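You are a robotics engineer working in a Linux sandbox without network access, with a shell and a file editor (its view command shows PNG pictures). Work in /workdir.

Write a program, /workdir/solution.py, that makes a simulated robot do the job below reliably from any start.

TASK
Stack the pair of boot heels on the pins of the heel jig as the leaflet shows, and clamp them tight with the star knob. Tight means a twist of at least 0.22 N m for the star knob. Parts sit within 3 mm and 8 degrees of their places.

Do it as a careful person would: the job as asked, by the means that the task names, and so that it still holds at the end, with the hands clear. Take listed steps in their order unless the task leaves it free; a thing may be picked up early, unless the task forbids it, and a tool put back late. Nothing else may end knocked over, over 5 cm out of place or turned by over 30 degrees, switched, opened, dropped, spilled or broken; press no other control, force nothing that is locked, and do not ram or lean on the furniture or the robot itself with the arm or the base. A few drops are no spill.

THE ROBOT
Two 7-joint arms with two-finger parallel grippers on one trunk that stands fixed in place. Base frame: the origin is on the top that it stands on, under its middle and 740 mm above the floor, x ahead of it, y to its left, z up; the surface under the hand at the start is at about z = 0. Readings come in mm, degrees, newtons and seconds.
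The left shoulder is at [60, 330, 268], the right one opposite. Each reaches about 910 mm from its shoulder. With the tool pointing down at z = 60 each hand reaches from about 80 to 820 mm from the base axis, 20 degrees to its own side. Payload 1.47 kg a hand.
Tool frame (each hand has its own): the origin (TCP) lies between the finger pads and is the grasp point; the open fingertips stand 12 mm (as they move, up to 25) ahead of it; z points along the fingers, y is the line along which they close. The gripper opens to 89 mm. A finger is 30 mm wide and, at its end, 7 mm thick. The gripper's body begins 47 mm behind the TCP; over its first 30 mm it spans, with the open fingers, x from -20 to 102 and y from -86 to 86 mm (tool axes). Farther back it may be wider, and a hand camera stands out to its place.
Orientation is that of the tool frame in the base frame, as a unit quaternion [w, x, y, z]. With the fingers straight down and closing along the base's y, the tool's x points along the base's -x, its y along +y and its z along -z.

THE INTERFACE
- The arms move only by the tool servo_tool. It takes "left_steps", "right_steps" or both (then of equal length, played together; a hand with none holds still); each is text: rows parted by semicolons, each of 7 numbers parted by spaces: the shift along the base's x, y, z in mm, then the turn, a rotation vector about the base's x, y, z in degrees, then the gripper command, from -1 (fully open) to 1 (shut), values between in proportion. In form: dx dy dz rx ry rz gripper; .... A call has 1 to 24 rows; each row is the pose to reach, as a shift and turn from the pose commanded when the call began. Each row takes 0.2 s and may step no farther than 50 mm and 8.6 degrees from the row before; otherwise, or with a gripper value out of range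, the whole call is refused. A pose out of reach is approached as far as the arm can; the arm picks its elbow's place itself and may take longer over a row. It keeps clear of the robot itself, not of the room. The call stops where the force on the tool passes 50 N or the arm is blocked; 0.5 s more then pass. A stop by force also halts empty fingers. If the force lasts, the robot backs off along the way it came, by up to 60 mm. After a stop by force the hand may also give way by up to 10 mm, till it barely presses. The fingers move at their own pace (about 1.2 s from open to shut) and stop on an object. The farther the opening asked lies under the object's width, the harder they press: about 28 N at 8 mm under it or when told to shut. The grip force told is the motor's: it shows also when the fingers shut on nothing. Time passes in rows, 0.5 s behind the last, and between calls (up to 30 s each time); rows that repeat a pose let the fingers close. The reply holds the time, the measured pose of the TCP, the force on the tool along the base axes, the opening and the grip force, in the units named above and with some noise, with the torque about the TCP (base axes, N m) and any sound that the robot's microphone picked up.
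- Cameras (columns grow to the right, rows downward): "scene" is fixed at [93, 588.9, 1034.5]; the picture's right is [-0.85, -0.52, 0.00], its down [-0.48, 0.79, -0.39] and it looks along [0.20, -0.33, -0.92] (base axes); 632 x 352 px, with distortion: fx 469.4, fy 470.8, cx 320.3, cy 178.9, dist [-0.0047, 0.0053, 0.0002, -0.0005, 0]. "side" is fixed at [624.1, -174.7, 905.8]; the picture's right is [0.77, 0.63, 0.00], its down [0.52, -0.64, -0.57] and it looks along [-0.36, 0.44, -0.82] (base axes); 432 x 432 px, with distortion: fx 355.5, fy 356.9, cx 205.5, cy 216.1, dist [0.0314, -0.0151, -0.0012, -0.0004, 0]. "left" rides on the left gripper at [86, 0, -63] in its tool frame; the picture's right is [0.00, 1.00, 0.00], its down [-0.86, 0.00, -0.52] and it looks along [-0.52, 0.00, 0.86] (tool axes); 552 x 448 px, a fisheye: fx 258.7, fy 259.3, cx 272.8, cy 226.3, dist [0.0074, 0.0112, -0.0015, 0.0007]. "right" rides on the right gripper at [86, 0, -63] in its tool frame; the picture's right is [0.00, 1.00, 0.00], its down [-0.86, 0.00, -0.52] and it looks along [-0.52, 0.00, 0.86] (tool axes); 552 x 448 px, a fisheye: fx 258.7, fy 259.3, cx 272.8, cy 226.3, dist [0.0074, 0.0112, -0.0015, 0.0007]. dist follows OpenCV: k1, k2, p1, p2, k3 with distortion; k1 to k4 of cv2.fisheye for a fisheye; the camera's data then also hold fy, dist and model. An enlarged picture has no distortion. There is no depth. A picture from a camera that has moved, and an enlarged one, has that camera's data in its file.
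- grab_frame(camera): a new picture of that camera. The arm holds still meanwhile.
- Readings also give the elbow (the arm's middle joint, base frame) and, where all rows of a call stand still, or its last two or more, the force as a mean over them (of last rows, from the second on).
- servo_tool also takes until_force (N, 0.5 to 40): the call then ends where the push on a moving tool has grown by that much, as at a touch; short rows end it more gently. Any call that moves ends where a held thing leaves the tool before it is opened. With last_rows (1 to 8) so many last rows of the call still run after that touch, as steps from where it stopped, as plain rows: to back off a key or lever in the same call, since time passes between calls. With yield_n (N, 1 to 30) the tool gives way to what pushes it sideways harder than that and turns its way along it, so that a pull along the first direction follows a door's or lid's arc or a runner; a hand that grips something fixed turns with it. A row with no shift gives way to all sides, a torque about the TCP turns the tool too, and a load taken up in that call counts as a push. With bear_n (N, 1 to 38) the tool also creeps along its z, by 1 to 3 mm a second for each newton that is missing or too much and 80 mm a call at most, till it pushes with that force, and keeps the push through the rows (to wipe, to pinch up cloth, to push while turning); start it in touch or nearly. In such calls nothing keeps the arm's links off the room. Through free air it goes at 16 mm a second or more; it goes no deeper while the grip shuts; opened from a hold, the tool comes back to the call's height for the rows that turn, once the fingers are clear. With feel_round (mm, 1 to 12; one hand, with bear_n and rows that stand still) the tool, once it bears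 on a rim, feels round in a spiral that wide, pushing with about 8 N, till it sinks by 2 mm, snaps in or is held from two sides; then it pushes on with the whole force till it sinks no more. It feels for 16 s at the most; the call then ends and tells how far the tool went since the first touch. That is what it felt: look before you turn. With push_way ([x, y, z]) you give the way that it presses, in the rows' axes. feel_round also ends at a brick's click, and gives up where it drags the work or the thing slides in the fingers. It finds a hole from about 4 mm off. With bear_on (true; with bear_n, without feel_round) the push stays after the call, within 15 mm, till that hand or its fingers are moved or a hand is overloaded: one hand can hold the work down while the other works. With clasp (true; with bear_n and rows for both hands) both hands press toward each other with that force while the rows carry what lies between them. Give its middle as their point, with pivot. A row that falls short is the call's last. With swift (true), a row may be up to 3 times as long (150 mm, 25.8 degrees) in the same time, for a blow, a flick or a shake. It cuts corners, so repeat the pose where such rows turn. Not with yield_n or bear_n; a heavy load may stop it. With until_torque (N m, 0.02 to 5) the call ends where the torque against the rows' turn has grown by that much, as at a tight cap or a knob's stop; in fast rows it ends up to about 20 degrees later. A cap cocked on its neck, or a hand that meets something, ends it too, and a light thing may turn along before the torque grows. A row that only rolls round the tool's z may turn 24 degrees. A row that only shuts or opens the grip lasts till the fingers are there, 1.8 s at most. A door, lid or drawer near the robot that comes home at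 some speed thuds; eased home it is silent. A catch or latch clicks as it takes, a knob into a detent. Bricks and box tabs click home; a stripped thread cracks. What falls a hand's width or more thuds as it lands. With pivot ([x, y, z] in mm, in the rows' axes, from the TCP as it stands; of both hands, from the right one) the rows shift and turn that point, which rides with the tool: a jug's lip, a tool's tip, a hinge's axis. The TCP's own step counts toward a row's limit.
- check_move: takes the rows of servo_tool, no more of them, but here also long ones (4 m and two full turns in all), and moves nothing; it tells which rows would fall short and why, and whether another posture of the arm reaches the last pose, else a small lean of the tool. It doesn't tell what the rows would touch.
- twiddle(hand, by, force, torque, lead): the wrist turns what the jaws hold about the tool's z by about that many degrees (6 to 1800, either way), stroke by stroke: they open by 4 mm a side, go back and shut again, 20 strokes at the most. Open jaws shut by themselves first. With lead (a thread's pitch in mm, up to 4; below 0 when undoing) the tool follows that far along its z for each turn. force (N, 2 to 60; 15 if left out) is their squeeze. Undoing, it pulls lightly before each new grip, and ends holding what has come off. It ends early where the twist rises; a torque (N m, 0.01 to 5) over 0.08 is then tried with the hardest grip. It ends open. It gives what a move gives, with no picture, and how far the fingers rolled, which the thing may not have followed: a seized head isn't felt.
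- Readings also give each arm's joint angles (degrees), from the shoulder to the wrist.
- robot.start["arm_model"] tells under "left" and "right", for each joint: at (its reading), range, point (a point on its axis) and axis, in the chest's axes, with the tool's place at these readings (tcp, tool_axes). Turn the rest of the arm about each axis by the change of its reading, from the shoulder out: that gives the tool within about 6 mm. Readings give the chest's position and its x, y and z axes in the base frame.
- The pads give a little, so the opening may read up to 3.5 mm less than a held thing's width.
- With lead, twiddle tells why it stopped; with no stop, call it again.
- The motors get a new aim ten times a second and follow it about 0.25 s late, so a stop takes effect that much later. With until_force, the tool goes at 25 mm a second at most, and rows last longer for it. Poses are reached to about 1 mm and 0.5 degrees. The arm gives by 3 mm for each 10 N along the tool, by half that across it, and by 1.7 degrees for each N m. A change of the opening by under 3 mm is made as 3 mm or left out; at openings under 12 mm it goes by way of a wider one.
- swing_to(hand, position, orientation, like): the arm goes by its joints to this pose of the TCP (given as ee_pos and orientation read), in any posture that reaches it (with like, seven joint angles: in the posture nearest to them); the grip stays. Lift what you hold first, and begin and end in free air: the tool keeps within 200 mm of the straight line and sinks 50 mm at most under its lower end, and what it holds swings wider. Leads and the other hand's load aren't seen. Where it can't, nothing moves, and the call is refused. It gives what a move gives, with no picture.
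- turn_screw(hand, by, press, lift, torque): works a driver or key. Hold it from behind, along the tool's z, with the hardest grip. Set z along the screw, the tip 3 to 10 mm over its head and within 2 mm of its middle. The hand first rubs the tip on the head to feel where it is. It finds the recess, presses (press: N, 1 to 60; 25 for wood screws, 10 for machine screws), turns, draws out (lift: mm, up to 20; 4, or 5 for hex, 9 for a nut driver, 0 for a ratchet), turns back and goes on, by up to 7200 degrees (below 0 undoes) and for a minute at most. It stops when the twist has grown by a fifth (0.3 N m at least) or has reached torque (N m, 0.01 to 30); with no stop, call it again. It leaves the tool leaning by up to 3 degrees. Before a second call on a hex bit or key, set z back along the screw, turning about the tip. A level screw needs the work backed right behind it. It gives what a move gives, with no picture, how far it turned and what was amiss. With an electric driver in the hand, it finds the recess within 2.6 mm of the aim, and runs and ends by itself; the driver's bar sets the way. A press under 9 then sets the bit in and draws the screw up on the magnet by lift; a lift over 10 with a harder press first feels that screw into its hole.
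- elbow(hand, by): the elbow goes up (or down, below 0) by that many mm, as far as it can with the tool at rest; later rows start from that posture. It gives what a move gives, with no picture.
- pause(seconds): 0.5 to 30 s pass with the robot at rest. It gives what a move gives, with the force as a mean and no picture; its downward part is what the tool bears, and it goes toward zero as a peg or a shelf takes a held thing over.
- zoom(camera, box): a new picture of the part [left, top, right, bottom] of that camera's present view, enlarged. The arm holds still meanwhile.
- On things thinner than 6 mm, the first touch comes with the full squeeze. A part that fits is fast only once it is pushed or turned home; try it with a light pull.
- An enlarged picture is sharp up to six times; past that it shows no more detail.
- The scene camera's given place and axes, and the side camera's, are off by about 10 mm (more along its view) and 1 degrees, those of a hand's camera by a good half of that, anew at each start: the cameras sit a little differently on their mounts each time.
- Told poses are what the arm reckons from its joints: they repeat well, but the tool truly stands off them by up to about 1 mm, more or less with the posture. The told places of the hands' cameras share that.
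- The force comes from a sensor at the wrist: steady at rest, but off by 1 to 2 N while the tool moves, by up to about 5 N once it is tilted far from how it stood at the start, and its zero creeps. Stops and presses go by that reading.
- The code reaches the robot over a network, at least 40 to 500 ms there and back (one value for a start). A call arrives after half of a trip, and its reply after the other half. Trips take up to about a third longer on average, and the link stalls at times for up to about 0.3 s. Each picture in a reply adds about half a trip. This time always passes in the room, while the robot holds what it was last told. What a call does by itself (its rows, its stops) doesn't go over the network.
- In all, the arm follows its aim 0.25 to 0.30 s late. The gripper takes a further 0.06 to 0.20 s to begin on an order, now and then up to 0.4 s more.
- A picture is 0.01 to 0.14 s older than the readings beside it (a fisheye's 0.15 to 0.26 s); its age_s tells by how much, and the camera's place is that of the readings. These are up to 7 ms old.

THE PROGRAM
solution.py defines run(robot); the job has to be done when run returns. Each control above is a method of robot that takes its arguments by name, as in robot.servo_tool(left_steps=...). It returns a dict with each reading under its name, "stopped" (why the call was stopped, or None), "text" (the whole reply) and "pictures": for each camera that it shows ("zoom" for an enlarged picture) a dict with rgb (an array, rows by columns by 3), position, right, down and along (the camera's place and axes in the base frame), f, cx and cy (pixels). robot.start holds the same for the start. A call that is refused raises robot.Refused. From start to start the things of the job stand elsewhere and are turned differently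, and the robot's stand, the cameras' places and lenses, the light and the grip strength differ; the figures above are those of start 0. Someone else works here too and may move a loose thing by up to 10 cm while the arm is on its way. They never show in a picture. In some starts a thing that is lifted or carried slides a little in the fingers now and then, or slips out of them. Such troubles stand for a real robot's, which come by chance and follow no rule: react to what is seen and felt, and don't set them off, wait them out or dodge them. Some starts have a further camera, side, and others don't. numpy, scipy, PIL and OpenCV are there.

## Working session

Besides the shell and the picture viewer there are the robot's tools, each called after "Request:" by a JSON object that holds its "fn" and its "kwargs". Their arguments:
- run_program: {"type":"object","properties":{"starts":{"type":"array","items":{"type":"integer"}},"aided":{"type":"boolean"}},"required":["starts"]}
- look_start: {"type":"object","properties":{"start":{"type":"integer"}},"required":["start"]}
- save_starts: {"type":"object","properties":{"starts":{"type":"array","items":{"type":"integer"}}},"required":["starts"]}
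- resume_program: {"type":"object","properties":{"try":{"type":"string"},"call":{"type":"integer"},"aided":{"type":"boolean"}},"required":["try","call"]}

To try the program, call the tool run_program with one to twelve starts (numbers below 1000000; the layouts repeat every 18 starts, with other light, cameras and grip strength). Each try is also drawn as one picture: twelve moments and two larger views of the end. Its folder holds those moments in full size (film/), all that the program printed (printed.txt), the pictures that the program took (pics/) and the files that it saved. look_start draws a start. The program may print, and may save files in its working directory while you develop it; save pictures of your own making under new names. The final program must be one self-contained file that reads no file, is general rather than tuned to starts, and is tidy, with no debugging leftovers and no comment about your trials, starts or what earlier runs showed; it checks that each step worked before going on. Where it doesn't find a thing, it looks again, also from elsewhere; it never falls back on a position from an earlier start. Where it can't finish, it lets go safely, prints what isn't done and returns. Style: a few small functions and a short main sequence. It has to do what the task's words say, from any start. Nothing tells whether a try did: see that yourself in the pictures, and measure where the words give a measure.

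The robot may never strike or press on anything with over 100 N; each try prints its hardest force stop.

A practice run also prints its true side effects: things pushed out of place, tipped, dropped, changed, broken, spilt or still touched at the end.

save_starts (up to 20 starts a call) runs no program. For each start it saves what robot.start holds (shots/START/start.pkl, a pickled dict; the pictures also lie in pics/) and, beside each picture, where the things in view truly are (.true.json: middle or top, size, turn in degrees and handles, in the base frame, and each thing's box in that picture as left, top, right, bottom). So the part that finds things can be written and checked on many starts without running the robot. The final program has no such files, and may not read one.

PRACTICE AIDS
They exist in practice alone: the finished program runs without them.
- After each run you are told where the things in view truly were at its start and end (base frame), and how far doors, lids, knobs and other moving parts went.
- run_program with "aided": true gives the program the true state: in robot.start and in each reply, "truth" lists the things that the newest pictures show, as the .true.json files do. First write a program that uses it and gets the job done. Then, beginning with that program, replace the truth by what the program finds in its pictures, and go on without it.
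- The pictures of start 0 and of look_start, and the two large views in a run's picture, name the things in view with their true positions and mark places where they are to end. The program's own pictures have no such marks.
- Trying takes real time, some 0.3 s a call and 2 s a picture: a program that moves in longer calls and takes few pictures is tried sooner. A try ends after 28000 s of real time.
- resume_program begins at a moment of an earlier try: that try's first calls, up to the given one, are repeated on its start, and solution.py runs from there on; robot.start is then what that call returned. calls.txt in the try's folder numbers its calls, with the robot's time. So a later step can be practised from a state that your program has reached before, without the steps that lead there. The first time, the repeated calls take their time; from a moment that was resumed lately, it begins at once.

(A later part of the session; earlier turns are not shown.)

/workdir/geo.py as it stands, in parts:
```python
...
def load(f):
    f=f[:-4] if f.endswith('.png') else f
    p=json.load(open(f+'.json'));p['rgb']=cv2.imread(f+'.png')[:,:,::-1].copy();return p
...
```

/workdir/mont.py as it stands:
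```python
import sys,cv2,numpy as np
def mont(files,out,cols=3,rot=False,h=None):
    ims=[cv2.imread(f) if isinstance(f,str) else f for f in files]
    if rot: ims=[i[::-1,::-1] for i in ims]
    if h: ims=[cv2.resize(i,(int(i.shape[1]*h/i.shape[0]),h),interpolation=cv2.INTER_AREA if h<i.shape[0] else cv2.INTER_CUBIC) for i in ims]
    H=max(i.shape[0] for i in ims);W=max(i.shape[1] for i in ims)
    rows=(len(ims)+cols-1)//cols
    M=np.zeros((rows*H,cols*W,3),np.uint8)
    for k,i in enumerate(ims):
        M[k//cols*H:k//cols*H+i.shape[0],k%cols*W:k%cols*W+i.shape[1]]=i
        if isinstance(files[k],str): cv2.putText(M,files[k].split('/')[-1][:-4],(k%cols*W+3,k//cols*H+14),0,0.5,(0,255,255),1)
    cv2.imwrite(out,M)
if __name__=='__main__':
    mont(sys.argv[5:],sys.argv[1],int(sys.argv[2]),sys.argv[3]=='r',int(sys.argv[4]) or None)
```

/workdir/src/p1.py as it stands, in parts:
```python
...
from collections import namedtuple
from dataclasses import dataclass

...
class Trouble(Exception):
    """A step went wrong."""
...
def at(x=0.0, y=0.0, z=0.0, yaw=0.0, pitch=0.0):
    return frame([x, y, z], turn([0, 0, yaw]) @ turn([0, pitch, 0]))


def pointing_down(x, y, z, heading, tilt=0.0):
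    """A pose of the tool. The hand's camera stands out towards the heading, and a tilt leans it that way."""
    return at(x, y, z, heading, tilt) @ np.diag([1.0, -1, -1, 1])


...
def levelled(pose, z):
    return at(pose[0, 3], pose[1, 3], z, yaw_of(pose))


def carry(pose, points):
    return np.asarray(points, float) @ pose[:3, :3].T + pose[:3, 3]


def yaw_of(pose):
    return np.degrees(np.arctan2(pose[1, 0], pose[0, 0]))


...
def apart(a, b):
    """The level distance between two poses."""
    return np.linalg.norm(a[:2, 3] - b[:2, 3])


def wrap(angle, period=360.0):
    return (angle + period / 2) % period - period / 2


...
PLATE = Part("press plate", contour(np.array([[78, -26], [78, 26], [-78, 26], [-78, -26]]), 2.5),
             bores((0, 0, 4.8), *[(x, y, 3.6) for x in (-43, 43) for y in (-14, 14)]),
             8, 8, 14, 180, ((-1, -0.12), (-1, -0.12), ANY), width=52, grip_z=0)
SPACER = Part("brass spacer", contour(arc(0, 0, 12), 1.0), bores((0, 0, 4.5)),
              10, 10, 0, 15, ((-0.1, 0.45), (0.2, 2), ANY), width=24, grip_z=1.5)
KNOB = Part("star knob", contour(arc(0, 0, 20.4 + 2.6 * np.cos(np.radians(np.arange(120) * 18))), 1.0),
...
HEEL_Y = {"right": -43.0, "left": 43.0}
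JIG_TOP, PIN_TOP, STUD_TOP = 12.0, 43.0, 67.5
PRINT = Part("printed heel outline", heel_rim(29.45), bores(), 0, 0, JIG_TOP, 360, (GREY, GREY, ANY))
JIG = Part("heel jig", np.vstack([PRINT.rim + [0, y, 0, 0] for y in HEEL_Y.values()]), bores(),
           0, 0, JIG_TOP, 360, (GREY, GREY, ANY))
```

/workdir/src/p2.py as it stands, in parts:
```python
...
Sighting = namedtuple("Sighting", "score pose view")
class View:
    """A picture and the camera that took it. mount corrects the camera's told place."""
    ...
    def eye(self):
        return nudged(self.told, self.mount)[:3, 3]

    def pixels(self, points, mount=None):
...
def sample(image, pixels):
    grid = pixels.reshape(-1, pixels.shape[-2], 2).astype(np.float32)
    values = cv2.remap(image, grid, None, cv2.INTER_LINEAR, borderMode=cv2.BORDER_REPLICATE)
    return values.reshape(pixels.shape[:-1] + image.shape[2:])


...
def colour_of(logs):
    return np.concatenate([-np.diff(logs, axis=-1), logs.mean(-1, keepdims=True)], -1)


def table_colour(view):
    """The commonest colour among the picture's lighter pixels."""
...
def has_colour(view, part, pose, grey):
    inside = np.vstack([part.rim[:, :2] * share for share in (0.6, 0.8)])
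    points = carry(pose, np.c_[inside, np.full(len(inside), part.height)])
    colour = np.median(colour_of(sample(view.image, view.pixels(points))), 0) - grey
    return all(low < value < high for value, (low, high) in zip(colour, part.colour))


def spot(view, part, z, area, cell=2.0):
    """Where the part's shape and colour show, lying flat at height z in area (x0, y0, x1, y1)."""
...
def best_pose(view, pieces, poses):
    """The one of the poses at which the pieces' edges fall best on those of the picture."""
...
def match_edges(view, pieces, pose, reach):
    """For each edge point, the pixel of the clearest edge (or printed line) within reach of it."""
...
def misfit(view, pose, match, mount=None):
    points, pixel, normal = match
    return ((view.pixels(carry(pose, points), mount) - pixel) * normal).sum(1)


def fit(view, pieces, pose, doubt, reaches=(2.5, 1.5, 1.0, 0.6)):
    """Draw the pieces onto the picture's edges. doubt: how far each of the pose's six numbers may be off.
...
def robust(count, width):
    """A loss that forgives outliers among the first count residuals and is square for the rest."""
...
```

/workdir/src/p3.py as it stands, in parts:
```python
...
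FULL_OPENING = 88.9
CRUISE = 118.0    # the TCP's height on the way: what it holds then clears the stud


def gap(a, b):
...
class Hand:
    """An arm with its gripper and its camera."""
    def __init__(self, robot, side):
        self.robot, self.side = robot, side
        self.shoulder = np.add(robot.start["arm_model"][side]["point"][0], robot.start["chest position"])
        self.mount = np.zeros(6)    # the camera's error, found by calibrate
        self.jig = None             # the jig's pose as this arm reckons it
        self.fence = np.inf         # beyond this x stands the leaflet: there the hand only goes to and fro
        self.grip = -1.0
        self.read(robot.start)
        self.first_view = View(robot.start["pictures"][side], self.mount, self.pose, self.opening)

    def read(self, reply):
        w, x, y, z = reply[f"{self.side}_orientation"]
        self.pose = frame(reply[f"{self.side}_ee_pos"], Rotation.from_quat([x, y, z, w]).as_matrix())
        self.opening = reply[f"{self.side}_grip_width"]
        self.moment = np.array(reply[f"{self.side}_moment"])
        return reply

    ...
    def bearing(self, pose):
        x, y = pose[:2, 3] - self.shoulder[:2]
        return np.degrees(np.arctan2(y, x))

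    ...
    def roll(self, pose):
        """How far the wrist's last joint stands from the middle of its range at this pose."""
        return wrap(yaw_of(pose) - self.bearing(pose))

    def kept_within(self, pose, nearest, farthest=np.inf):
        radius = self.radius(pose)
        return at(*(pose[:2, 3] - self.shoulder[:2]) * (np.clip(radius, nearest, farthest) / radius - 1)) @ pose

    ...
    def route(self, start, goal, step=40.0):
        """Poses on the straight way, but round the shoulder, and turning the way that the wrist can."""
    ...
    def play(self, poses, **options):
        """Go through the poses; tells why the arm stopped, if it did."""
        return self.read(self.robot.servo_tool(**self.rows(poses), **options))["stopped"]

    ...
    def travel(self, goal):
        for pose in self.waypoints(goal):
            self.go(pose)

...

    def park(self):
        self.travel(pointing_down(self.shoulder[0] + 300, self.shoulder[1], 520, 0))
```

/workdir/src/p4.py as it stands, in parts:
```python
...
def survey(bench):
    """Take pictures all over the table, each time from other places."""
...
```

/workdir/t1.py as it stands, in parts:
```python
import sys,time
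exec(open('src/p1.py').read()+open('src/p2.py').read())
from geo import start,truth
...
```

View /workdir/v/a.png

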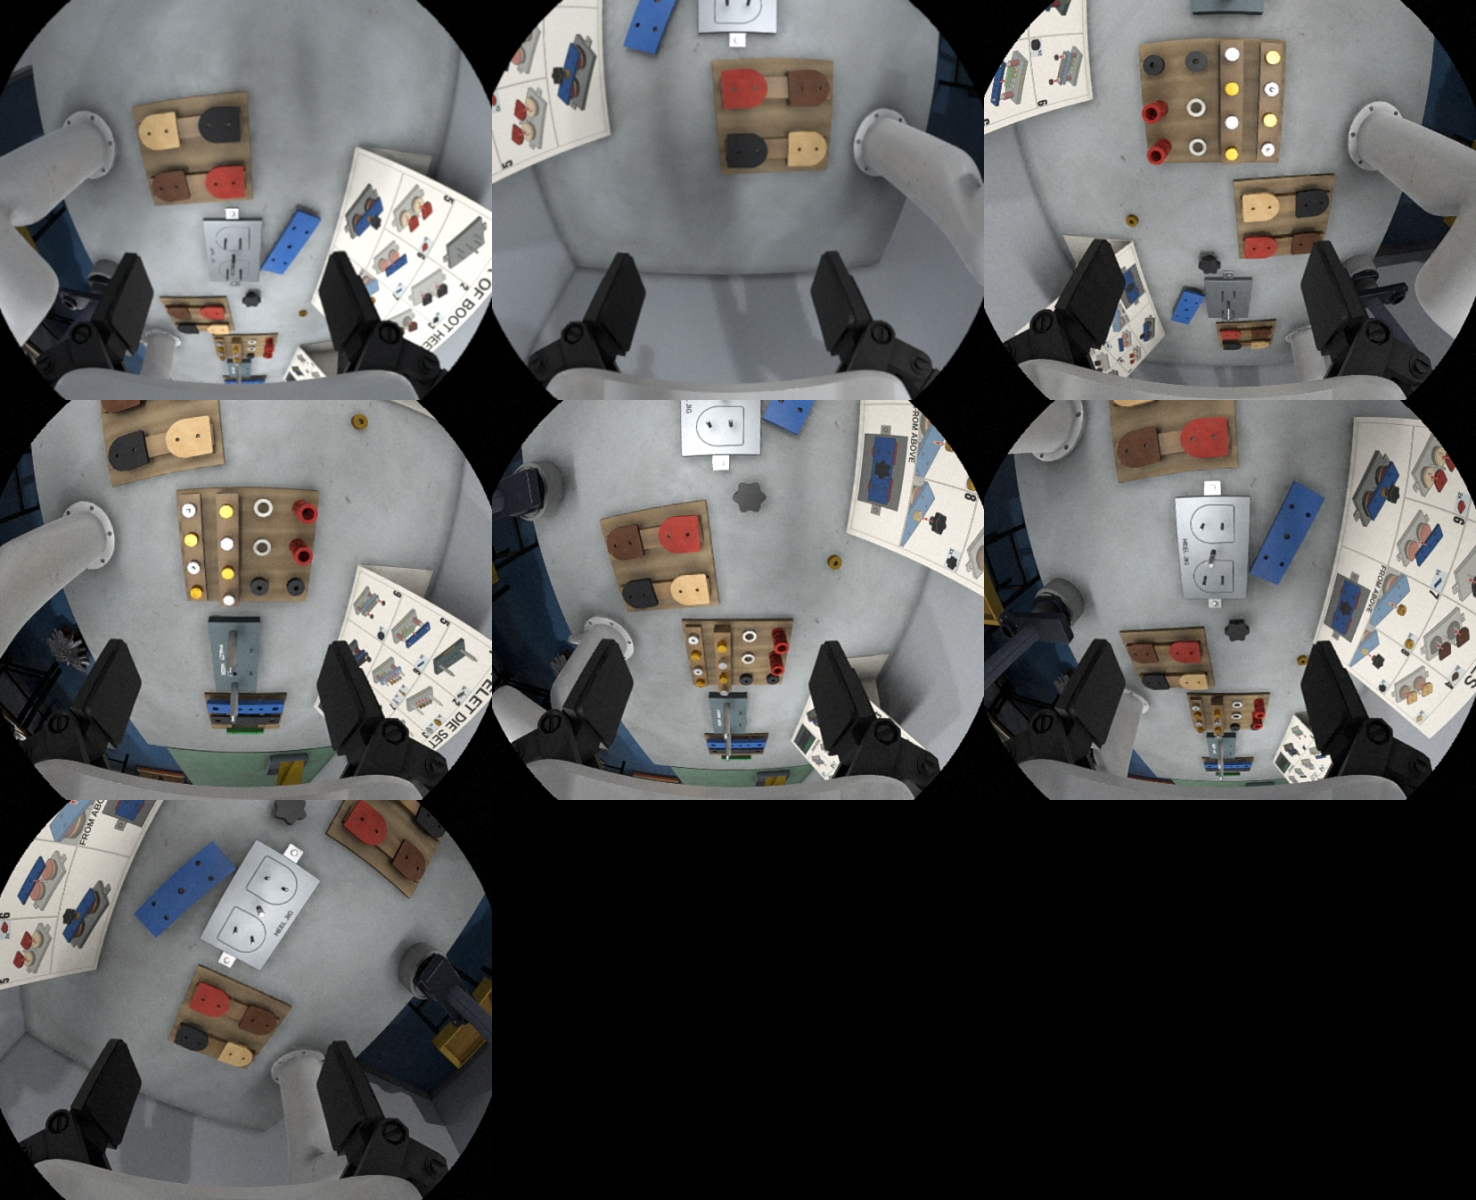

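```bash
cd /workdir && cat > t3.py <<'EOF'
import sys,pickle,time,glob
exec(''.join(open(f'src/p{k}.py').read() for k in (1,2,3,4)))
np.set_printoptions(precision=2,suppress=True,linewidth=200)
hc=has_colour
def has_colour(*a): return True
for d in sorted(glob.glob('runs/008*')):
    try: S=pickle.load(open(d+'/survey.pkl','rb'))
    except: continue
    print(d)
    for lens,tool,op,side in S:
        v=View(lens,np.zeros(6),tool,op);g=table_colour(v)
        o=[]
        for s in spot(v,JIG,JIG_TOP,(40,v.eye[1]-400,620,v.eye[1]+400))[:2]:
            inside = np.vstack([JIG.rim[:, :2]-JIG.rim[:,2:]*k for k in (4,8)])
            c=np.median(colour_of(sample(v.image,v.pixels(carry(s.pose,np.c_[inside,np.zeros(len(inside))])))),0)-g
            o.append('%.2f %s %d %s'%(s.score,s.pose[:2,3].round(),yaw_of(s.pose),c))
        print('  ',side,v.eye[:2].round(),' | '.join(o))
EOF
python t3.py
```

```text
runs/008_start0
   left [329. 416.] 0.64 [274. 448.] 16 [ 0.46  0.13 -0.59] | 0.56 [178. 416.] 18 [ 0.25  0.24 -0.68]
   left [329. 244.] 0.64 [282. 452.] 16 [ 0.52  0.13 -0.65] | 0.56 [188. 422.] 18 [ 0.3   0.28 -0.7 ]
   right [ 331. -417.] 0.55 [210. -63.] 81 [ 0.17  0.28 -0.26] | 0.45 [ 246. -113.] -8 [0.17 0.28 0.07]
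   right [ 330. -244.] 0.44 [ 314. -210.] 88 [ 0.17  0.22 -0.27] | 0.39 [ 314. -332.] -88 [ 0.16  0.22 -0.37]
   right [330. -14.] 0.63 [170. -24.] -6 [ 0.14  0.18 -0.76] | 0.62 [264. -40.] -8 [ 0.2   0.24 -0.27]
   right [331. 215.] 0.67 [172. -29.] -8 [ 0.21  0.2  -0.87] | 0.66 [316. 187.] 0 [-0.   -0.02  0.35]
   right [374.  54.] 0.63 [168. -22.] -6 [ 0.17  0.2  -0.68] | 0.63 [262. -36.] -8 [ 0.43  0.24 -0.44]
runs/008_start1
   left [330. 416.] 0.50 [316. 280.] 0 [-0.01 -0.02  0.18] | 0.48 [242. 444.] -8 [ 0.47  0.12 -0.42]
   left [330. 243.] 0.55 [314. 297.] 0 [-0.01 -0.02  0.23] | 0.53 [258. 559.] -15 [ 0.54  0.14 -0.75]
   right [ 331. -415.] 0.38 [ 304. -243.] -86 [ 0.16  0.23 -0.43] | 0.36 [ 410. -199.] 0 [ 0.18  0.25 -0.4 ]
   right [ 330. -243.] 0.44 [ 278. -613.] -179 [-0.02 -0.08 -0.51] | 0.42 [ 314. -569.] -88 [-0.34 -0.42 -0.41]
   right [331. -13.] 0.54 [356.   5.] 9 [0.17 0.26 0.07] | 0.54 [246.  77.] 9 [ 0.13  0.13 -0.97]
   right [330. 217.] 0.55 [344.  75.] 7 [ 0.19  0.28 -0.26] | 0.53 [248.  65.] 7 [ 0.15  0.18 -1.01]
   right [374.  56.] 0.64 [334.  62.] 7 [ 0.19  0.28 -0.18] | 0.58 [236.  48.] 9 [ 0.12  0.13 -0.83]
runs/008_start3
   left [331. 417.] 0.68 [356. 273.] 21 [ 0.2   0.12 -1.01] | 0.66 [266. 237.] 21 [ 0.2   0.29 -0.03]
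   left [330. 244.] 0.75 [364. 288.] 21 [ 0.23  0.13 -0.48] | 0.64 [276. 254.] 23 [ 0.2   0.26 -0.23]
   right [ 330. -416.] 0.68 [ 194. -254.] 0 [ 0.15  0.18 -1.02] | 0.65 [ 290. -258.] -1 [ 0.21  0.28 -0.17]
   right [ 329. -243.] 0.63 [ 284. -259.] -1 [ 0.19  0.25 -0.08] | 0.60 [ 186. -257.] 0 [ 0.13  0.15 -0.86]
   right [330. -13.] 0.67 [310.  -9.] 0 [-0.01 -0.02  0.37] | 0.63 [ 286. -263.] -1 [ 0.48  0.23 -0.49]
   right [329. 217.] 0.63 [356. 283.] 21 [ 0.48  0.14 -0.59] | 0.58 [266. 247.] 23 [ 0.26  0.23 -0.54]
   right [373.  56.] 0.71 [360. 286.] 21 [ 0.52  0.14 -0.59] | 0.66 [324.  -8.] 0 [-0.01 -0.02  0.41]
runs/008_start5
   left [331. 417.] 0.67 [300. 301.] 4 [ 0.12  0.11 -0.96] | 0.63 [200. 293.] 4 [ 0.19  0.28 -0.25]
   left [331. 244.] 0.64 [316. 312.] 2 [ 0.18  0.12 -0.53] | 0.56 [218. 306.] 4 [ 0.2   0.27 -0.19]
   right [ 329. -416.] 0.67 [ 266. -156.] 4 [ 0.33  0.26 -0.15] | 0.58 [ 272. -244.] 4 [0.17 0.25 0.12]
   right [ 330. -243.] 0.55 [ 152. -147.] 4 [ 0.13  0.17 -0.99] | 0.50 [ 254. -227.] 4 [0.16 0.25 0.16]
   right [328. -14.] 0.59 [ 152. -158.] 7 [ 0.15  0.18 -0.99] | 0.58 [ 254. -240.] 4 [0.18 0.27 0.09]
   right [329. 216.] 0.62 [306. 104.] 0 [-0.01 -0.02  0.17] | 0.49 [ 246. -152.] 4 [ 0.51  0.23 -0.66]
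   right [372.  55.] 0.72 [330.  87.] 0 [-0.01 -0.01  0.5 ] | 0.61 [316. 309.] 2 [ 0.37  0.11 -0.67]
runs/008_start7
   left [331. 416.] 0.60 [276. 370.] 11 [ 0.14  0.13 -0.82] | 0.59 [178. 348.] 11 [ 0.2   0.27 -0.23]
   left [330. 243.] 0.60 [290. 369.] 11 [ 0.51  0.14 -0.49] | 0.54 [194. 345.] 14 [ 0.31  0.25 -0.54]
   right [ 330. -416.] 0.62 [420. -94.] 25 [ 0.2   0.3  -0.13] | 0.59 [ 330. -130.] 25 [ 0.15  0.19 -1.05]
   right [ 329. -243.] 0.54 [ 378. -221.] 30 [ 0.01 -0.   -0.67] | 0.51 [ 336. -147.] 28 [ 0.1   0.17 -1.03]
   right [330. -13.] 0.56 [ 428. -117.] 23 [ 0.2   0.29 -0.27] | 0.54 [ 338. -153.] 23 [ 0.15  0.17 -0.92]
   right [330. 217.] 0.57 [320.  91.] 0 [-0.01 -0.02  0.15] | 0.54 [ 424. -121.] 23 [ 0.49  0.25 -0.55]
   right [374.  56.] 0.71 [316.  94.] 0 [-0.01 -0.02  0.51] | 0.66 [278. 382.] 11 [ 0.49  0.13 -0.68]
```

```bash
cd /workdir && python - <<'EOF'
p=open('src/p3.py').read()
p=p.replace('''CRUISE = 118.0    # the TCP's height on the way: what it holds then clears the stud
''','''CRUISE = 118.0    # the TCP's height on the way: what it holds then clears the stud
ELBOW_IN = [-17, -22, 11, 88, 4, 113, -5]    # a posture that keeps the elbow off the walls
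''')
p=p.replace("        self.grip = -1.0\n","        self.grip, self.at_work = -1.0, False\n")
p=p[:p.index("    def park(self):")]+'''    def park(self):
        """Get out of the other arm's way. The wrist is not turned, as that swings the elbow out."""
        self.travel(pointing_down(self.shoulder[0] + 300, self.shoulder[1], 520, self.roll(self.pose)))
        self.at_work = False

    def get_ready(self):
        if not self.at_work:
            self.read(self.robot.swing_to(hand=self.side, position=[self.shoulder[0] + 300, self.shoulder[1], 520],
                                          orientation=[0, 1, 0, 0], like=ELBOW_IN))
            self.at_work = True
'''
open('src/p3.py','w').write(p)
p=open('src/p1.py').read()
p=p.replace("10, 10, 0, 15,","10, 10, 0, 30,")
open('src/p1.py','w').write(p)
p=open('src/p2.py').read()
p=p.replace('''    inside = np.vstack([part.rim[:, :2] * share for share in (0.6, 0.8)])
''','''    inside = np.vstack([part.rim[:, :2] - part.rim[:, 2:] * depth for depth in (3, 5.5)])
''')
open('src/p2.py','w').write(p)
EOF
cat > src/p4.py <<'EOF'


# ---------------------------------------------------------------- finding things

SURVEY = {"right": ((-330, -90), (-330, 90), (-100, 90), (130, 90), (130, -60)),
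          "left": ((330, 90), (400, 10), (330, -50))}    # the hand's y and heading for each picture


class Bench:
    """The hands, and what is known of the work."""

    def __init__(self, robot):
        self.hands = [Hand(robot, "right"), Hand(robot, "left")]
        self.views = {"right": [], "left": []}
        self.surveys = {"right": 0, "left": 0}
        self.jig = None
        self.placed = []    # (part, its pose in the jig's frame)

    def uppermost(self):
        """What shows on the jig: the plate, or else each heel's top layer or printed outline."""
        tops = {}
        for part, seat in [(PRINT, at(0, y, JIG_TOP)) for y in HEEL_Y.values()] + self.placed:
            if part is PLATE:
                return [(part, seat)]
            tops[round(seat[1, 3])] = (part, seat)
        return list(tops.values())


def take(bench, hand):
    """Make this hand the one at work."""
    for other in bench.hands:
        if other is not hand:
            other.park()
    hand.get_ready()
    if hand.jig is None and bench.jig is not None:
        calibrate(hand, bench.uppermost(), bench.jig)


def survey(bench, hand):
    """Take pictures over the hand's part of the table, each time from other places."""
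    take(bench, hand)
    x = (330, 280, 380)[bench.surveys[hand.side] % 3]
    bench.surveys[hand.side] += 1
    bench.views[hand.side] = []
    for y, heading in SURVEY[hand.side]:
        hand.travel(hand.kept_within(pointing_down(x, y, 290, heading), 260, 620))
        bench.views[hand.side].append(hand.look())


def sightings(views, part):
    return sorted((s for view in views
                   for s in spot(view, part, part.rest, (40, view.eye[1] - 400, 620, view.eye[1] + 400))[:6]),
                  key=lambda s: -s.score)


def crossing(a, b, part):
    """The part's pose where the lines of sight of two sightings cross, and by how much they miss."""
    eyes = np.array([a.view.eye, b.view.eye])
    rays = np.array([carry(s.pose, [0, 0, part.height]) for s in (a, b)]) - eyes
    ends = eyes + rays * np.linalg.lstsq(np.c_[rays[0], -rays[1]], eyes[1] - eyes[0], rcond=None)[0][:, None]
    x, y, z = ends.mean(0)
    return at(x, y, z - part.height, yaw_of(a.pose)), np.linalg.norm(ends[0] - ends[1])


def candidates(views, part):
    """The places at which two views agree that the part lies, the surest first."""
    agreed = []
    for a, b in combinations(sightings(views, part), 2):
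        if (apart(a.pose, b.pose) < 50 and np.linalg.norm(a.view.eye - b.view.eye) > 70
                and abs(wrap(yaw_of(a.pose) - yaw_of(b.pose), part.symmetry)) < 16):
            pose, miss = crossing(a, b, part)
            if miss < 5 and -6 < pose[2, 3] < 48:
                laid_out = abs(pose[2, 3] - part.rest) < 6
                agreed.append(Sighting((a.score + b.score) / 2 + 0.15 * laid_out, a.pose if laid_out else pose, a.view))
    agreed.sort(key=lambda s: -s.score)
    return [s for k, s in enumerate(agreed) if all(apart(s.pose, t.pose) > 20 for t in agreed[:k])]


def extent(pieces, pose, margin):
    """Points round the pieces, to frame a picture."""
    return np.vstack([carry(pose @ offset, np.c_[part.rim[:, :2] + margin * part.rim[:, 2:], [z] * len(part.rim)])
                      for part, offset in pieces for z in (0, part.height)])


def calibrate(hand, pieces, jig):
    """Find the camera's error and the jig's pose together, from views of the jig all round."""
    seen, shifts = [], np.arange(-24, 24.1, 1.5)
    guesses = np.array([at(x, y, yaw=yaw) for yaw in (-3, 0, 3) for x in shifts for y in shifts])
    for x, y, z, heading in ((0, 0, 280, 0), (0, -30, 150, 80), (0, 55, 125, 0), (0, -55, 125, 0), (0, 30, 150, -60)):
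        hand.travel(hand.kept_within(jig @ pointing_down(x, y, z, heading), 240, 670))
        view = hand.look(extent(pieces, jig, 25))
        seen.append(fit(view, pieces, best_pose(view, pieces, jig @ guesses), (5, 5, 5, 1, 1, 2)))
        if seen[-1].score < 0.4:
            raise Trouble("the heel jig does not show clearly")
        jig = levelled(seen[0].pose, 0)
    matches = [match_edges(s.view, pieces, s.pose, 0.6) for s in seen]

    def misfits(v):
        edges = [misfit(s.view, jig @ at(v[6], v[7], yaw=v[8]), m, v[:6]) for s, m in zip(seen, matches)]
        return np.concatenate([*edges, v[:6] * [0.05, 0.05, 0.05, 0.4, 0.4, 0.4]])

    found = least_squares(misfits, np.zeros(9)).x
    found = least_squares(misfits, found, loss=robust(sum(len(m[0]) for m in matches), 0.15))
    if np.median(abs(found.fun)) > 0.3:
        raise Trouble("the views of the heel jig do not agree")
    hand.mount[:], hand.jig = found.x[:6], jig @ at(*found.x[6:8], yaw=found.x[8])


def find_jig(bench):
    hand = bench.hands[0]
    for _ in range(3):
        survey(bench, hand)
        for sighting in sightings(bench.views[hand.side], JIG)[:3]:
            try:
                calibrate(hand, bench.uppermost(), levelled(sighting.pose, 0))
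            except Trouble:
                continue
            bench.jig = hand.jig
            for each in bench.hands:
                each.fence = bench.jig[0, 3] + 100
            return
    raise Trouble("the heel jig was not found")
EOF
sed -i 's/^from dataclasses import dataclass/from dataclasses import dataclass\nfrom itertools import combinations/' src/p1.py
cat > src/collect.py <<'EOF'


import pickle, time
def run(robot):
    np.set_printoptions(precision=2, suppress=True, linewidth=200)
    bench = Bench(robot)
    log = []
    look = Hand.look
    def logged(self, p=None):
        v = look(self, p); log.append((self.side, v.lens, v.tool, v.opening)); return v
    Hand.look = logged
    read = Hand.read
    ys = [0]
    def rd(self, reply):
        ys.append(reply['left_elbow'][1]); return read(self, reply)
    Hand.read = rd
    try:
        find_jig(bench)
        if bench.jig[1, 3] > -25:
            survey(bench, bench.hands[1])
    except Trouble as t:
        print(t)
    for h in bench.hands:
        if h.jig is not None: print(h.side, h.mount, h.jig[:2, 3], round(yaw_of(h.jig), 2), end=' | ')
    print('elbow', max(ys))
    pickle.dump((log, {h.side: (h.mount, h.jig) for h in bench.hands}), open('log.pkl', 'wb'))
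EOF
cat src/p1.py src/p2.py src/p3.py src/p4.py src/collect.py > solution.py && python -c "import solution"
```

```text
(no output)
```

Request:
{"fn": "run_program", "kwargs": {"starts": [1,5,9,10,12,14]}}

```text
start 1: the program ran to its end; ended at 111 s after 55 calls; force stops 0; side effects: none; picture: runs/010_start1/film.png
truly, at the start (base frame, mm): rubber top piece middle [272.0, 580.0, 25.0], turned -105.0 degrees; rubber top piece middle [251.0, 19.0, 25.0], turned -79.0 degrees; dark leather lift middle [162.0, 509.0, 24.0], turned -99.0 degrees; dark leather lift middle [238.0, 110.0, 24.0], turned -82.0 degrees; pale leather lift middle [181.0, 599.0, 24.0], turned -102.0 degrees; pale leather lift middle [342.0, 32.0, 24.0], turned -82.0 degrees; fibre seat lift middle [252.0, 490.0, 24.0], turned -102.0 degrees; fibre seat lift middle [328.0, 123.0, 24.0], turned -85.0 degrees; press plate middle [394.0, 430.0, 18.0], turned -69.0 degrees; brass spacer middle [224.0, 394.0, 5.0], turned 86.0 degrees; star knob middle [547.0, 51.0, 14.0], turned 177.0 degrees; die spring middle [421.0, -102.0, 31.0], turned 90.0 degrees; hook punch middle [315.0, -102.0, 31.0], turned 90.0 degrees; lift board middle [289.0, 71.0, 11.0], turned -82.0 degrees; nylon collar middle [365.0, -102.0, 14.0], turned 90.0 degrees; eyelet punch middle [315.0, -146.0, 31.0], turned 90.0 degrees
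truly, at the end (base frame, mm): rubber top piece middle [272.0, 580.0, 25.0], turned -105.0 degrees; rubber top piece middle [251.0, 19.0, 25.0], turned -79.0 degrees; dark leather lift middle [162.0, 509.0, 24.0], turned -99.0 degrees; dark leather lift middle [238.0, 110.0, 24.0], turned -82.0 degrees; pale leather lift middle [181.0, 599.0, 24.0], turned -102.0 degrees; pale leather lift middle [342.0, 32.0, 24.0], turned -82.0 degrees; fibre seat lift middle [252.0, 490.0, 24.0], turned -102.0 degrees; fibre seat lift middle [328.0, 123.0, 24.0], turned -85.0 degrees; press plate middle [394.0, 430.0, 18.0], turned -69.0 degrees; brass spacer middle [224.0, 394.0, 5.0], turned 86.0 degrees; star knob middle [547.0, 51.0, 14.0], turned 177.0 degrees; hook punch middle [315.0, -102.0, 31.0], turned 90.0 degrees; eyelet die middle [261.0, -102.0, 22.0], turned 90.0 degrees; eyelet punch middle [315.0, -146.0, 31.0], turned 90.0 degrees; hook die middle [261.0, -146.0, 20.0], turned 90.0 degrees; hook punch middle [315.0, -190.0, 31.0], turned 90.0 degrees
the heel jig was not found
elbow 236.1

start 5: the program ran to its end; ended at 86 s after 41 calls; force stops 0; side effects: none; picture: runs/010_start5/film.png
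truly, at the start (base frame, mm): rubber top piece middle [303.0, 350.0, 25.0], turned -90.0 degrees; rubber top piece middle [173.0, -207.0, 25.0], turned -82.0 degrees; dark leather lift middle [217.0, 252.0, 24.0], turned -84.0 degrees; dark leather lift middle [164.0, -116.0, 24.0], turned -85.0 degrees; pale leather lift middle [211.0, 344.0, 24.0], turned -87.0 degrees; pale leather lift middle [264.0, -200.0, 24.0], turned -85.0 degrees; fibre seat lift middle [308.0, 258.0, 24.0], turned -87.0 degrees; fibre seat lift middle [256.0, -108.0, 24.0], turned -88.0 degrees; press plate middle [427.0, 119.0, 18.0], turned -112.0 degrees; brass spacer middle [507.0, -156.0, 5.0], turned -145.0 degrees; star knob middle [357.0, -55.0, 14.0], turned 123.0 degrees; wooden block middle [427.0, 119.0, 7.0], turned -112.0 degrees; heel leaflet middle [619.0, 105.0, 133.0], turned -91.0 degrees; lift board middle [259.0, 301.0, 11.0], turned -87.0 degrees; lift board middle [214.0, -158.0, 11.0], turned -85.0 degrees; die spring middle [421.0, -302.0, 31.0], turned 90.0 degrees
truly, at the end (base frame, mm): rubber top piece middle [303.0, 350.0, 25.0], turned -90.0 degrees; rubber top piece middle [173.0, -207.0, 25.0], turned -82.0 degrees; dark leather lift middle [217.0, 252.0, 24.0], turned -84.0 degrees; dark leather lift middle [164.0, -116.0, 24.0], turned -85.0 degrees; pale leather lift middle [211.0, 344.0, 24.0], turned -87.0 degrees; pale leather lift middle [264.0, -200.0, 24.0], turned -85.0 degrees; fibre seat lift middle [308.0, 258.0, 24.0], turned -87.0 degrees; fibre seat lift middle [256.0, -108.0, 24.0], turned -88.0 degrees; press plate middle [427.0, 119.0, 18.0], turned -112.0 degrees; brass spacer middle [507.0, -156.0, 5.0], turned -145.0 degrees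; star knob middle [357.0, -55.0, 14.0], turned 123.0 degrees; lift board middle [259.0, 301.0, 11.0], turned -87.0 degrees; wooden block middle [427.0, 119.0, 7.0], turned -112.0 degrees; heel leaflet middle [619.0, 105.0, 133.0], turned -91.0 degrees
right [ 6.71  5.35  8.12 -0.49  0.28 -0.  ] [316.81  91.02] 0.02 | left [3.14 0.52 1.15 0.72 0.62 0.69] [318.37  90.75] -0.02 | elbow 302.9

start 9: the program ran to its end; ended at 71 s after 36 calls; force stops 0; side effects: pressed on wallx+ with the arm or base; picture: runs/010_start9/film.png
truly, at the start (base frame, mm): rubber top piece middle [411.0, 314.0, 25.0], turned -93.0 degrees; rubber top piece middle [232.0, -262.0, 25.0], turned -98.0 degrees; dark leather lift middle [319.0, 223.0, 24.0], turned -87.0 degrees; dark leather lift middle [250.0, -171.0, 24.0], turned -101.0 degrees; pale leather lift middle [319.0, 314.0, 24.0], turned -90.0 degrees; pale leather lift middle [322.0, -279.0, 24.0], turned -101.0 degrees; fibre seat lift middle [410.0, 222.0, 24.0], turned -90.0 degrees; fibre seat lift middle [339.0, -189.0, 24.0], turned -104.0 degrees; press plate middle [416.0, 82.0, 18.0], turned -85.0 degrees; brass spacer middle [90.0, 181.0, 5.0], turned 82.0 degrees; star knob middle [455.0, -52.0, 14.0], turned 68.0 degrees; lift board middle [364.0, 268.0, 11.0], turned -90.0 degrees; wooden block middle [416.0, 82.0, 7.0], turned -85.0 degrees; heel leaflet middle [612.0, -63.0, 133.0], turned -93.0 degrees; lift board middle [285.0, -225.0, 11.0], turned -101.0 degrees
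truly, at the end (base frame, mm): rubber top piece middle [411.0, 314.0, 25.0], turned -93.0 degrees; rubber top piece middle [232.0, -262.0, 25.0], turned -98.0 degrees; dark leather lift middle [319.0, 223.0, 24.0], turned -87.0 degrees; dark leather lift middle [250.0, -171.0, 24.0], turned -101.0 degrees; pale leather lift middle [319.0, 314.0, 24.0], turned -90.0 degrees; pale leather lift middle [322.0, -279.0, 24.0], turned -101.0 degrees; fibre seat lift middle [410.0, 222.0, 24.0], turned -90.0 degrees; fibre seat lift middle [339.0, -189.0, 24.0], turned -104.0 degrees; press plate middle [416.0, 82.0, 18.0], turned -85.0 degrees; brass spacer middle [90.0, 181.0, 5.0], turned 82.0 degrees; star knob middle [455.0, -52.0, 14.0], turned 68.0 degrees; wooden block middle [416.0, 82.0, 7.0], turned -85.0 degrees; lift board middle [364.0, 268.0, 11.0], turned -90.0 degrees; heel leaflet middle [612.0, -63.0, 133.0], turned -93.0 degrees; lift board middle [285.0, -225.0, 11.0], turned -101.0 degrees
the left arm stopped: stopped in row 7 (left hand): the arm was blocked (forearm on something outside); the commanded pose is now the measured one
right [ 1.61  5.25  0.52  0.51  0.38 -0.48] [317.64  -8.48] 0.05 | left [ 1.47  7.71 -2.26  0.18 -0.14  0.31] [318.27 -10.15] -0.1 | elbow 457.2

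start 10: the program ran to its end; ended at 68 s after 36 calls; force stops 0; side effects: none; picture: runs/010_start10/film.png
truly, at the start (base frame, mm): rubber top piece middle [312.0, 330.0, 25.0], turned -68.0 degrees; rubber top piece middle [350.0, -296.0, 25.0], turned -74.0 degrees; dark leather lift middle [268.0, 208.0, 24.0], turned -62.0 degrees; dark leather lift middle [329.0, -206.0, 24.0], turned -77.0 degrees; pale leather lift middle [229.0, 291.0, 24.0], turned -65.0 degrees; pale leather lift middle [439.0, -275.0, 24.0], turned -77.0 degrees; fibre seat lift middle [351.0, 247.0, 24.0], turned -65.0 degrees; fibre seat lift middle [418.0, -185.0, 24.0], turned -80.0 degrees; press plate middle [436.0, 33.0, 18.0], turned -92.0 degrees; brass spacer middle [496.0, -56.0, 5.0], turned 159.0 degrees; star knob middle [91.0, -201.0, 14.0], turned -58.0 degrees; heel leaflet middle [626.0, -20.0, 133.0], turned -90.0 degrees; wooden block middle [436.0, 33.0, 7.0], turned -92.0 degrees; lift board middle [290.0, 269.0, 11.0], turned -65.0 degrees; lift board middle [383.0, -241.0, 11.0], turned -77.0 degrees
truly, at the end (base frame, mm): rubber top piece middle [312.0, 330.0, 25.0], turned -68.0 degrees; rubber top piece middle [350.0, -296.0, 25.0], turned -74.0 degrees; dark leather lift middle [268.0, 208.0, 24.0], turned -62.0 degrees; dark leather lift middle [329.0, -206.0, 24.0], turned -77.0 degrees; pale leather lift middle [229.0, 291.0, 24.0], turned -65.0 degrees; pale leather lift middle [439.0, -275.0, 24.0], turned -77.0 degrees; fibre seat lift middle [351.0, 247.0, 24.0], turned -65.0 degrees; fibre seat lift middle [418.0, -185.0, 24.0], turned -80.0 degrees; press plate middle [436.0, 33.0, 18.0], turned -92.0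 degrees; brass spacer middle [496.0, -56.0, 5.0], turned 159.0 degrees; star knob middle [91.0, -201.0, 14.0], turned -58.0 degrees; wooden block middle [436.0, 33.0, 7.0], turned -92.0 degrees; lift board middle [290.0, 269.0, 11.0], turned -65.0 degrees; heel leaflet middle [626.0, -20.0, 133.0], turned -90.0 degrees; lift board middle [383.0, -241.0, 11.0], turned -77.0 degrees
the left arm stopped: stopped in row 6 (left hand): the arm was blocked (forearm on something outside); the commanded pose is now the measured one
right [ 0.47  3.87  5.93  0.18  0.73 -0.06] [318.86  -9.31] -0.17 | left [ 1.01 -1.36  0.64 -0.03  0.11 -0.6 ] [318.36 -11.26] -0.07 | elbow 447.0

start 12: the program ran to its end; ended at 76 s after 36 calls; force stops 0; side effects: none; picture: runs/010_start12/film.png
truly, at the start (base frame, mm): rubber top piece middle [367.0, 276.0, 25.0], turned -90.0 degrees; rubber top piece middle [258.0, -274.0, 25.0], turned -92.0 degrees; dark leather lift middle [280.0, 179.0, 24.0], turned -84.0 degrees; dark leather lift middle [265.0, -182.0, 24.0], turned -95.0 degrees; pale leather lift middle [275.0, 270.0, 24.0], turned -87.0 degrees; pale leather lift middle [349.0, -281.0, 24.0], turned -95.0 degrees; fibre seat lift middle [372.0, 184.0, 24.0], turned -87.0 degrees; fibre seat lift middle [357.0, -190.0, 24.0], turned -98.0 degrees; press plate middle [421.0, 26.0, 18.0], turned -86.0 degrees; brass spacer middle [535.0, -247.0, 5.0], turned -167.0 degrees; star knob middle [475.0, -322.0, 14.0], turned -144.0 degrees; heel leaflet middle [596.0, 37.0, 133.0], turned -93.0 degrees; wooden block middle [421.0, 26.0, 7.0], turned -86.0 degrees; lift board middle [323.0, 227.0, 11.0], turned -87.0 degrees; lift board middle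 [307.0, -232.0, 11.0], turned -95.0 degrees; die spring middle [421.0, -402.0, 31.0], turned 90.0 degrees
truly, at the end (base frame, mm): rubber top piece middle [367.0, 276.0, 25.0], turned -90.0 degrees; rubber top piece middle [258.0, -274.0, 25.0], turned -92.0 degrees; dark leather lift middle [280.0, 179.0, 24.0], turned -84.0 degrees; dark leather lift middle [265.0, -182.0, 24.0], turned -95.0 degrees; pale leather lift middle [275.0, 270.0, 24.0], turned -87.0 degrees; pale leather lift middle [349.0, -281.0, 24.0], turned -95.0 degrees; fibre seat lift middle [372.0, 184.0, 24.0], turned -87.0 degrees; fibre seat lift middle [357.0, -190.0, 24.0], turned -98.0 degrees; press plate middle [421.0, 26.0, 18.0], turned -86.0 degrees; brass spacer middle [535.0, -247.0, 5.0], turned -167.0 degrees; star knob middle [475.0, -322.0, 14.0], turned -144.0 degrees; wooden block middle [421.0, 26.0, 7.0], turned -86.0 degrees; lift board middle [323.0, 227.0, 11.0], turned -87.0 degrees; heel leaflet middle [596.0, 37.0, 133.0], turned -93.0 degrees; lift board middle [307.0, -232.0, 11.0], turned -95.0 degrees
the left arm stopped: stopped in row 7 (left hand): the arm was blocked (forearm on something outside); the commanded pose is now the measured one
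right [ -1.59  -1.15 -14.25   0.37  -0.24  -0.04] [318.84 -11.23] -0.07 | left [-2.22  0.92  3.09 -0.25  0.17 -0.25] [317.56 -10.56] 0.09 | elbow 447.1

start 14: the program ran to its end; ended at 46 s after 23 calls; force stops 0; side effects: none; picture: runs/010_start14/film.png
truly, at the start (base frame, mm): rubber top piece middle [207.0, 210.0, 25.0], turned -79.0 degrees; rubber top piece middle [249.0, -340.0, 25.0], turned -88.0 degrees; dark leather lift middle [140.0, 98.0, 24.0], turned -73.0 degrees; dark leather lift middle [251.0, -248.0, 24.0], turned -91.0 degrees; pale leather lift middle [118.0, 187.0, 24.0], turned -76.0 degrees; pale leather lift middle [340.0, -342.0, 24.0], turned -91.0 degrees; fibre seat lift middle [229.0, 120.0, 24.0], turned -76.0 degrees; fibre seat lift middle [342.0, -250.0, 24.0], turned -94.0 degrees; press plate middle [367.0, -29.0, 18.0], turned -89.0 degrees; brass spacer middle [92.0, -52.0, 5.0], turned -138.0 degrees; star knob middle [369.0, -148.0, 14.0], turned 14.0 degrees; heel leaflet middle [579.0, -90.0, 133.0], turned -88.0 degrees; wooden block middle [367.0, -29.0, 7.0], turned -89.0 degrees; lift board middle [295.0, -295.0, 11.0], turned -91.0 degrees; lift board middle [173.0, 154.0, 11.0], turned -76.0 degrees; die spring middle [371.0, -452.0, 31.0], turned 90.0 degrees
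truly, at the end (base frame, mm): rubber top piece middle [207.0, 210.0, 25.0], turned -79.0 degrees; rubber top piece middle [249.0, -340.0, 25.0], turned -88.0 degrees; dark leather lift middle [140.0, 98.0, 24.0], turned -73.0 degrees; dark leather lift middle [251.0, -248.0, 24.0], turned -91.0 degrees; pale leather lift middle [118.0, 187.0, 24.0], turned -76.0 degrees; pale leather lift middle [340.0, -342.0, 24.0], turned -91.0 degrees; fibre seat lift middle [229.0, 120.0, 24.0], turned -76.0 degrees; fibre seat lift middle [342.0, -250.0, 24.0], turned -94.0 degrees; press plate middle [367.0, -29.0, 18.0], turned -89.0 degrees; brass spacer middle [92.0, -52.0, 5.0], turned -138.0 degrees; star knob middle [369.0, -148.0, 14.0], turned 14.0 degrees; wooden block middle [367.0, -29.0, 7.0], turned -89.0 degrees; lift board middle [173.0, 154.0, 11.0], turned -76.0 degrees; lift board middle [295.0, -295.0, 11.0], turned -91.0 degrees; heel leaflet middle [579.0, -90.0, 133.0], turned -88.0 degrees; hook punch middle [265.0, -452.0, 31.0], turned 90.0 degrees
right [ 3.3  -2.63  0.58  0.51  0.2  -0.39] [267.65 -59.32] -0.13 | elbow 355.0
```

```bash
cd /workdir && cat runs/010_start9/calls.txt | tail -16; cat > t3.py <<'EOF'
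import sys,pickle,time,glob
exec(''.join(open(f'src/p{k}.py').read() for k in (1,2,3,4)))
from mont import mont
np.set_printoptions(precision=2,suppress=True,linewidth=200)
L,H=pickle.load(open(sys.argv[1]+'/log.pkl','rb'))
for side,lens,tool,op in L:
    v=View(lens,np.zeros(6),tool,op)
    print(side,tool[:3,3],round(yaw_of(tool)),lens.get('model'),[(round(float(s.score),2),s.pose[:2,3],round(yaw_of(s.pose))) for s in sightings([v],JIG)[:2]])
mont([l[1]['rgb'][:,:,::-1] for l in L[3:11]],'v/a.png',4,False,300)
EOF
python t3.py runs/010_start1
```

```text
21 40.9 s zoom
22 43.8 s servo_tool
23 44.0 s zoom
24 48.5 s servo_tool
25 51.9 s swing_to
26 55.6 s servo_tool
27 55.8 s zoom
28 59.1 s servo_tool
29 59.3 s zoom
30 62.5 s servo_tool
31 62.7 s zoom
32 64.6 s servo_tool
33 64.7 s zoom
34 67.6 s servo_tool
35 67.9 s zoom
36 70.5 s servo_tool
right [ 329.7 -329.3  289.5] -90 fisheye []
right [ 330.1 -329.6  289.7] 90 fisheye [(0.43, array([ 278. , -614.8]), -180)]
right [330.1 -98.8 290. ] 90 fisheye [(0.48, array([262. ,  -7.9]), 12)]
right [329.4 129.6 290.1] 90 fisheye [(0.44, array([262. , -27.8]), 12), (0.4, array([592. , 282.2]), 94)]
right [330.3 129.5 289.2] -60 fisheye [(0.45, array([314. , 283.9]), 0), (0.41, array([256. , -36.1]), 16)]
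right [262.5  -7.7 280.5] 12 None [(0.43, array([268. , -23.2]), 14)]
right [261.7 -28.2 279.7] 11 None [(0.45, array([268. , -22.2]), 12)]
right [ 320.3 -329.7  290.5] -90 fisheye [(0.35, array([ 354. , -288.9]), 159)]
right [ 320.2 -330.   290.6] 90 fisheye [(0.41, array([ 280. , -612.8]), -180), (0.36, array([ 282. , -530.8]), 176)]
right [ 279.8 -100.   289.4] 90 fisheye [(0.53, array([264. ,  -8.8]), 9), (0.36, array([214. ,  31.2]), 94)]
right [279.9 129.9 290.2] 90 fisheye [(0.44, array([264. , -27.2]), 9), (0.39, array([322. , 300.8]), 0)]
right [280.1 129.4 290.4] -60 fisheye [(0.45, array([258. , -36.8]), 14), (0.43, array([316. , 279.2]), 0)]
right [263.5  -8.2 279.1] 9 None [(0.43, array([268. , -25.9]), 12)]
right [258.7 -37.  280. ] 14 None [(0.43, array([268., -23.]), 12)]
right [263.8 -27.3 280.7] 10 None [(0.45, array([268. , -24.1]), 12)]
right [ 379.8 -329.8  289.8] -90 fisheye [(0.36, array([ 296. , -265.2]), -2), (0.35, array([ 542. , -503.2]), 87)]
right [ 379.9 -329.9  290.1] 90 fisheye [(0.38, array([ 276. , -612.9]), -177), (0.35, array([ 342. , -354.9]), -2)]
right [380.3 -99.9 290.3] 90 fisheye [(0.44, array([262. ,  -8.4]), 14)]
right [378.9 129.9 289.5] 90 fisheye [(0.44, array([262., -21.]), 14), (0.41, array([324., 301.]), 0)]
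right [380.8 129.9 290.1] -60 fisheye [(0.43, array([252. , -35.7]), 16), (0.41, array([378. , 350.3]), 115)]
right [262.   -8.3 280.4] 14 None [(0.43, array([268. , -24.9]), 12)]
right [261.4 -20.8 279.8] 14 None [(0.43, array([268. , -22.5]), 12)]
right [252.6 -35.7 279.5] 16 None [(0.4, array([270. , -23.1]), 14)]
```

View /workdir/v/a.png

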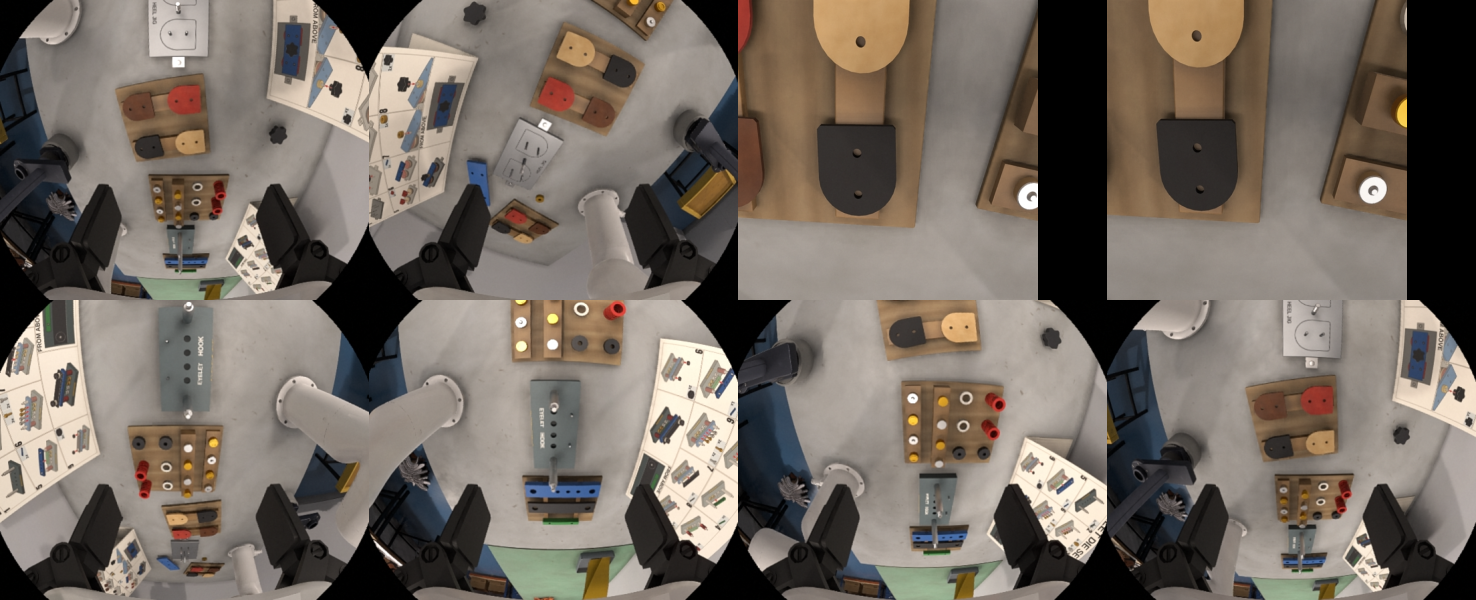

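```bash
cd /workdir && cat > src/probe.py <<'EOF'


def run(robot):
    np.set_printoptions(precision=0, suppress=True, linewidth=200)
    read = Hand.read
    def logged(self, reply):
        read(self, reply)
        if self.side == 'left': print(self.pose[:3, 3], 'phi', round(yaw_of(self.pose)), 'az', round(self.bearing(self.pose)), 'q', np.array(reply[self.side + '_joint angles']), 'el', np.array(reply[self.side + '_elbow']), reply['stopped'] or '')
        return reply
    Hand.read = logged
    R, L = Hand(robot, 'right'), Hand(robot, 'left')
    R.park(); L.park()
    h = L
    def slow(*p):
        r = h.route(h.pose, pointing_down(*p), 32)
        for k in range(0, len(r), 5): h.play(r[k:k + 5])
        print()
    h.get_ready()
    for p in ((318,-10,280,0),(318,-40,150,80),(318,45,125,0),(318,-65,125,0),(318,20,150,-60),(330,330,290,90),(340,35,118,0),(430,314,118,0),(340,35,118,0),(330,330,118,20),(340,35,118,20), (360,330,520,46)):
        slow(*p)
EOF
cat src/p1.py src/p2.py src/p3.py src/p4.py src/probe.py > solution.py
```

```text
(no output)
```

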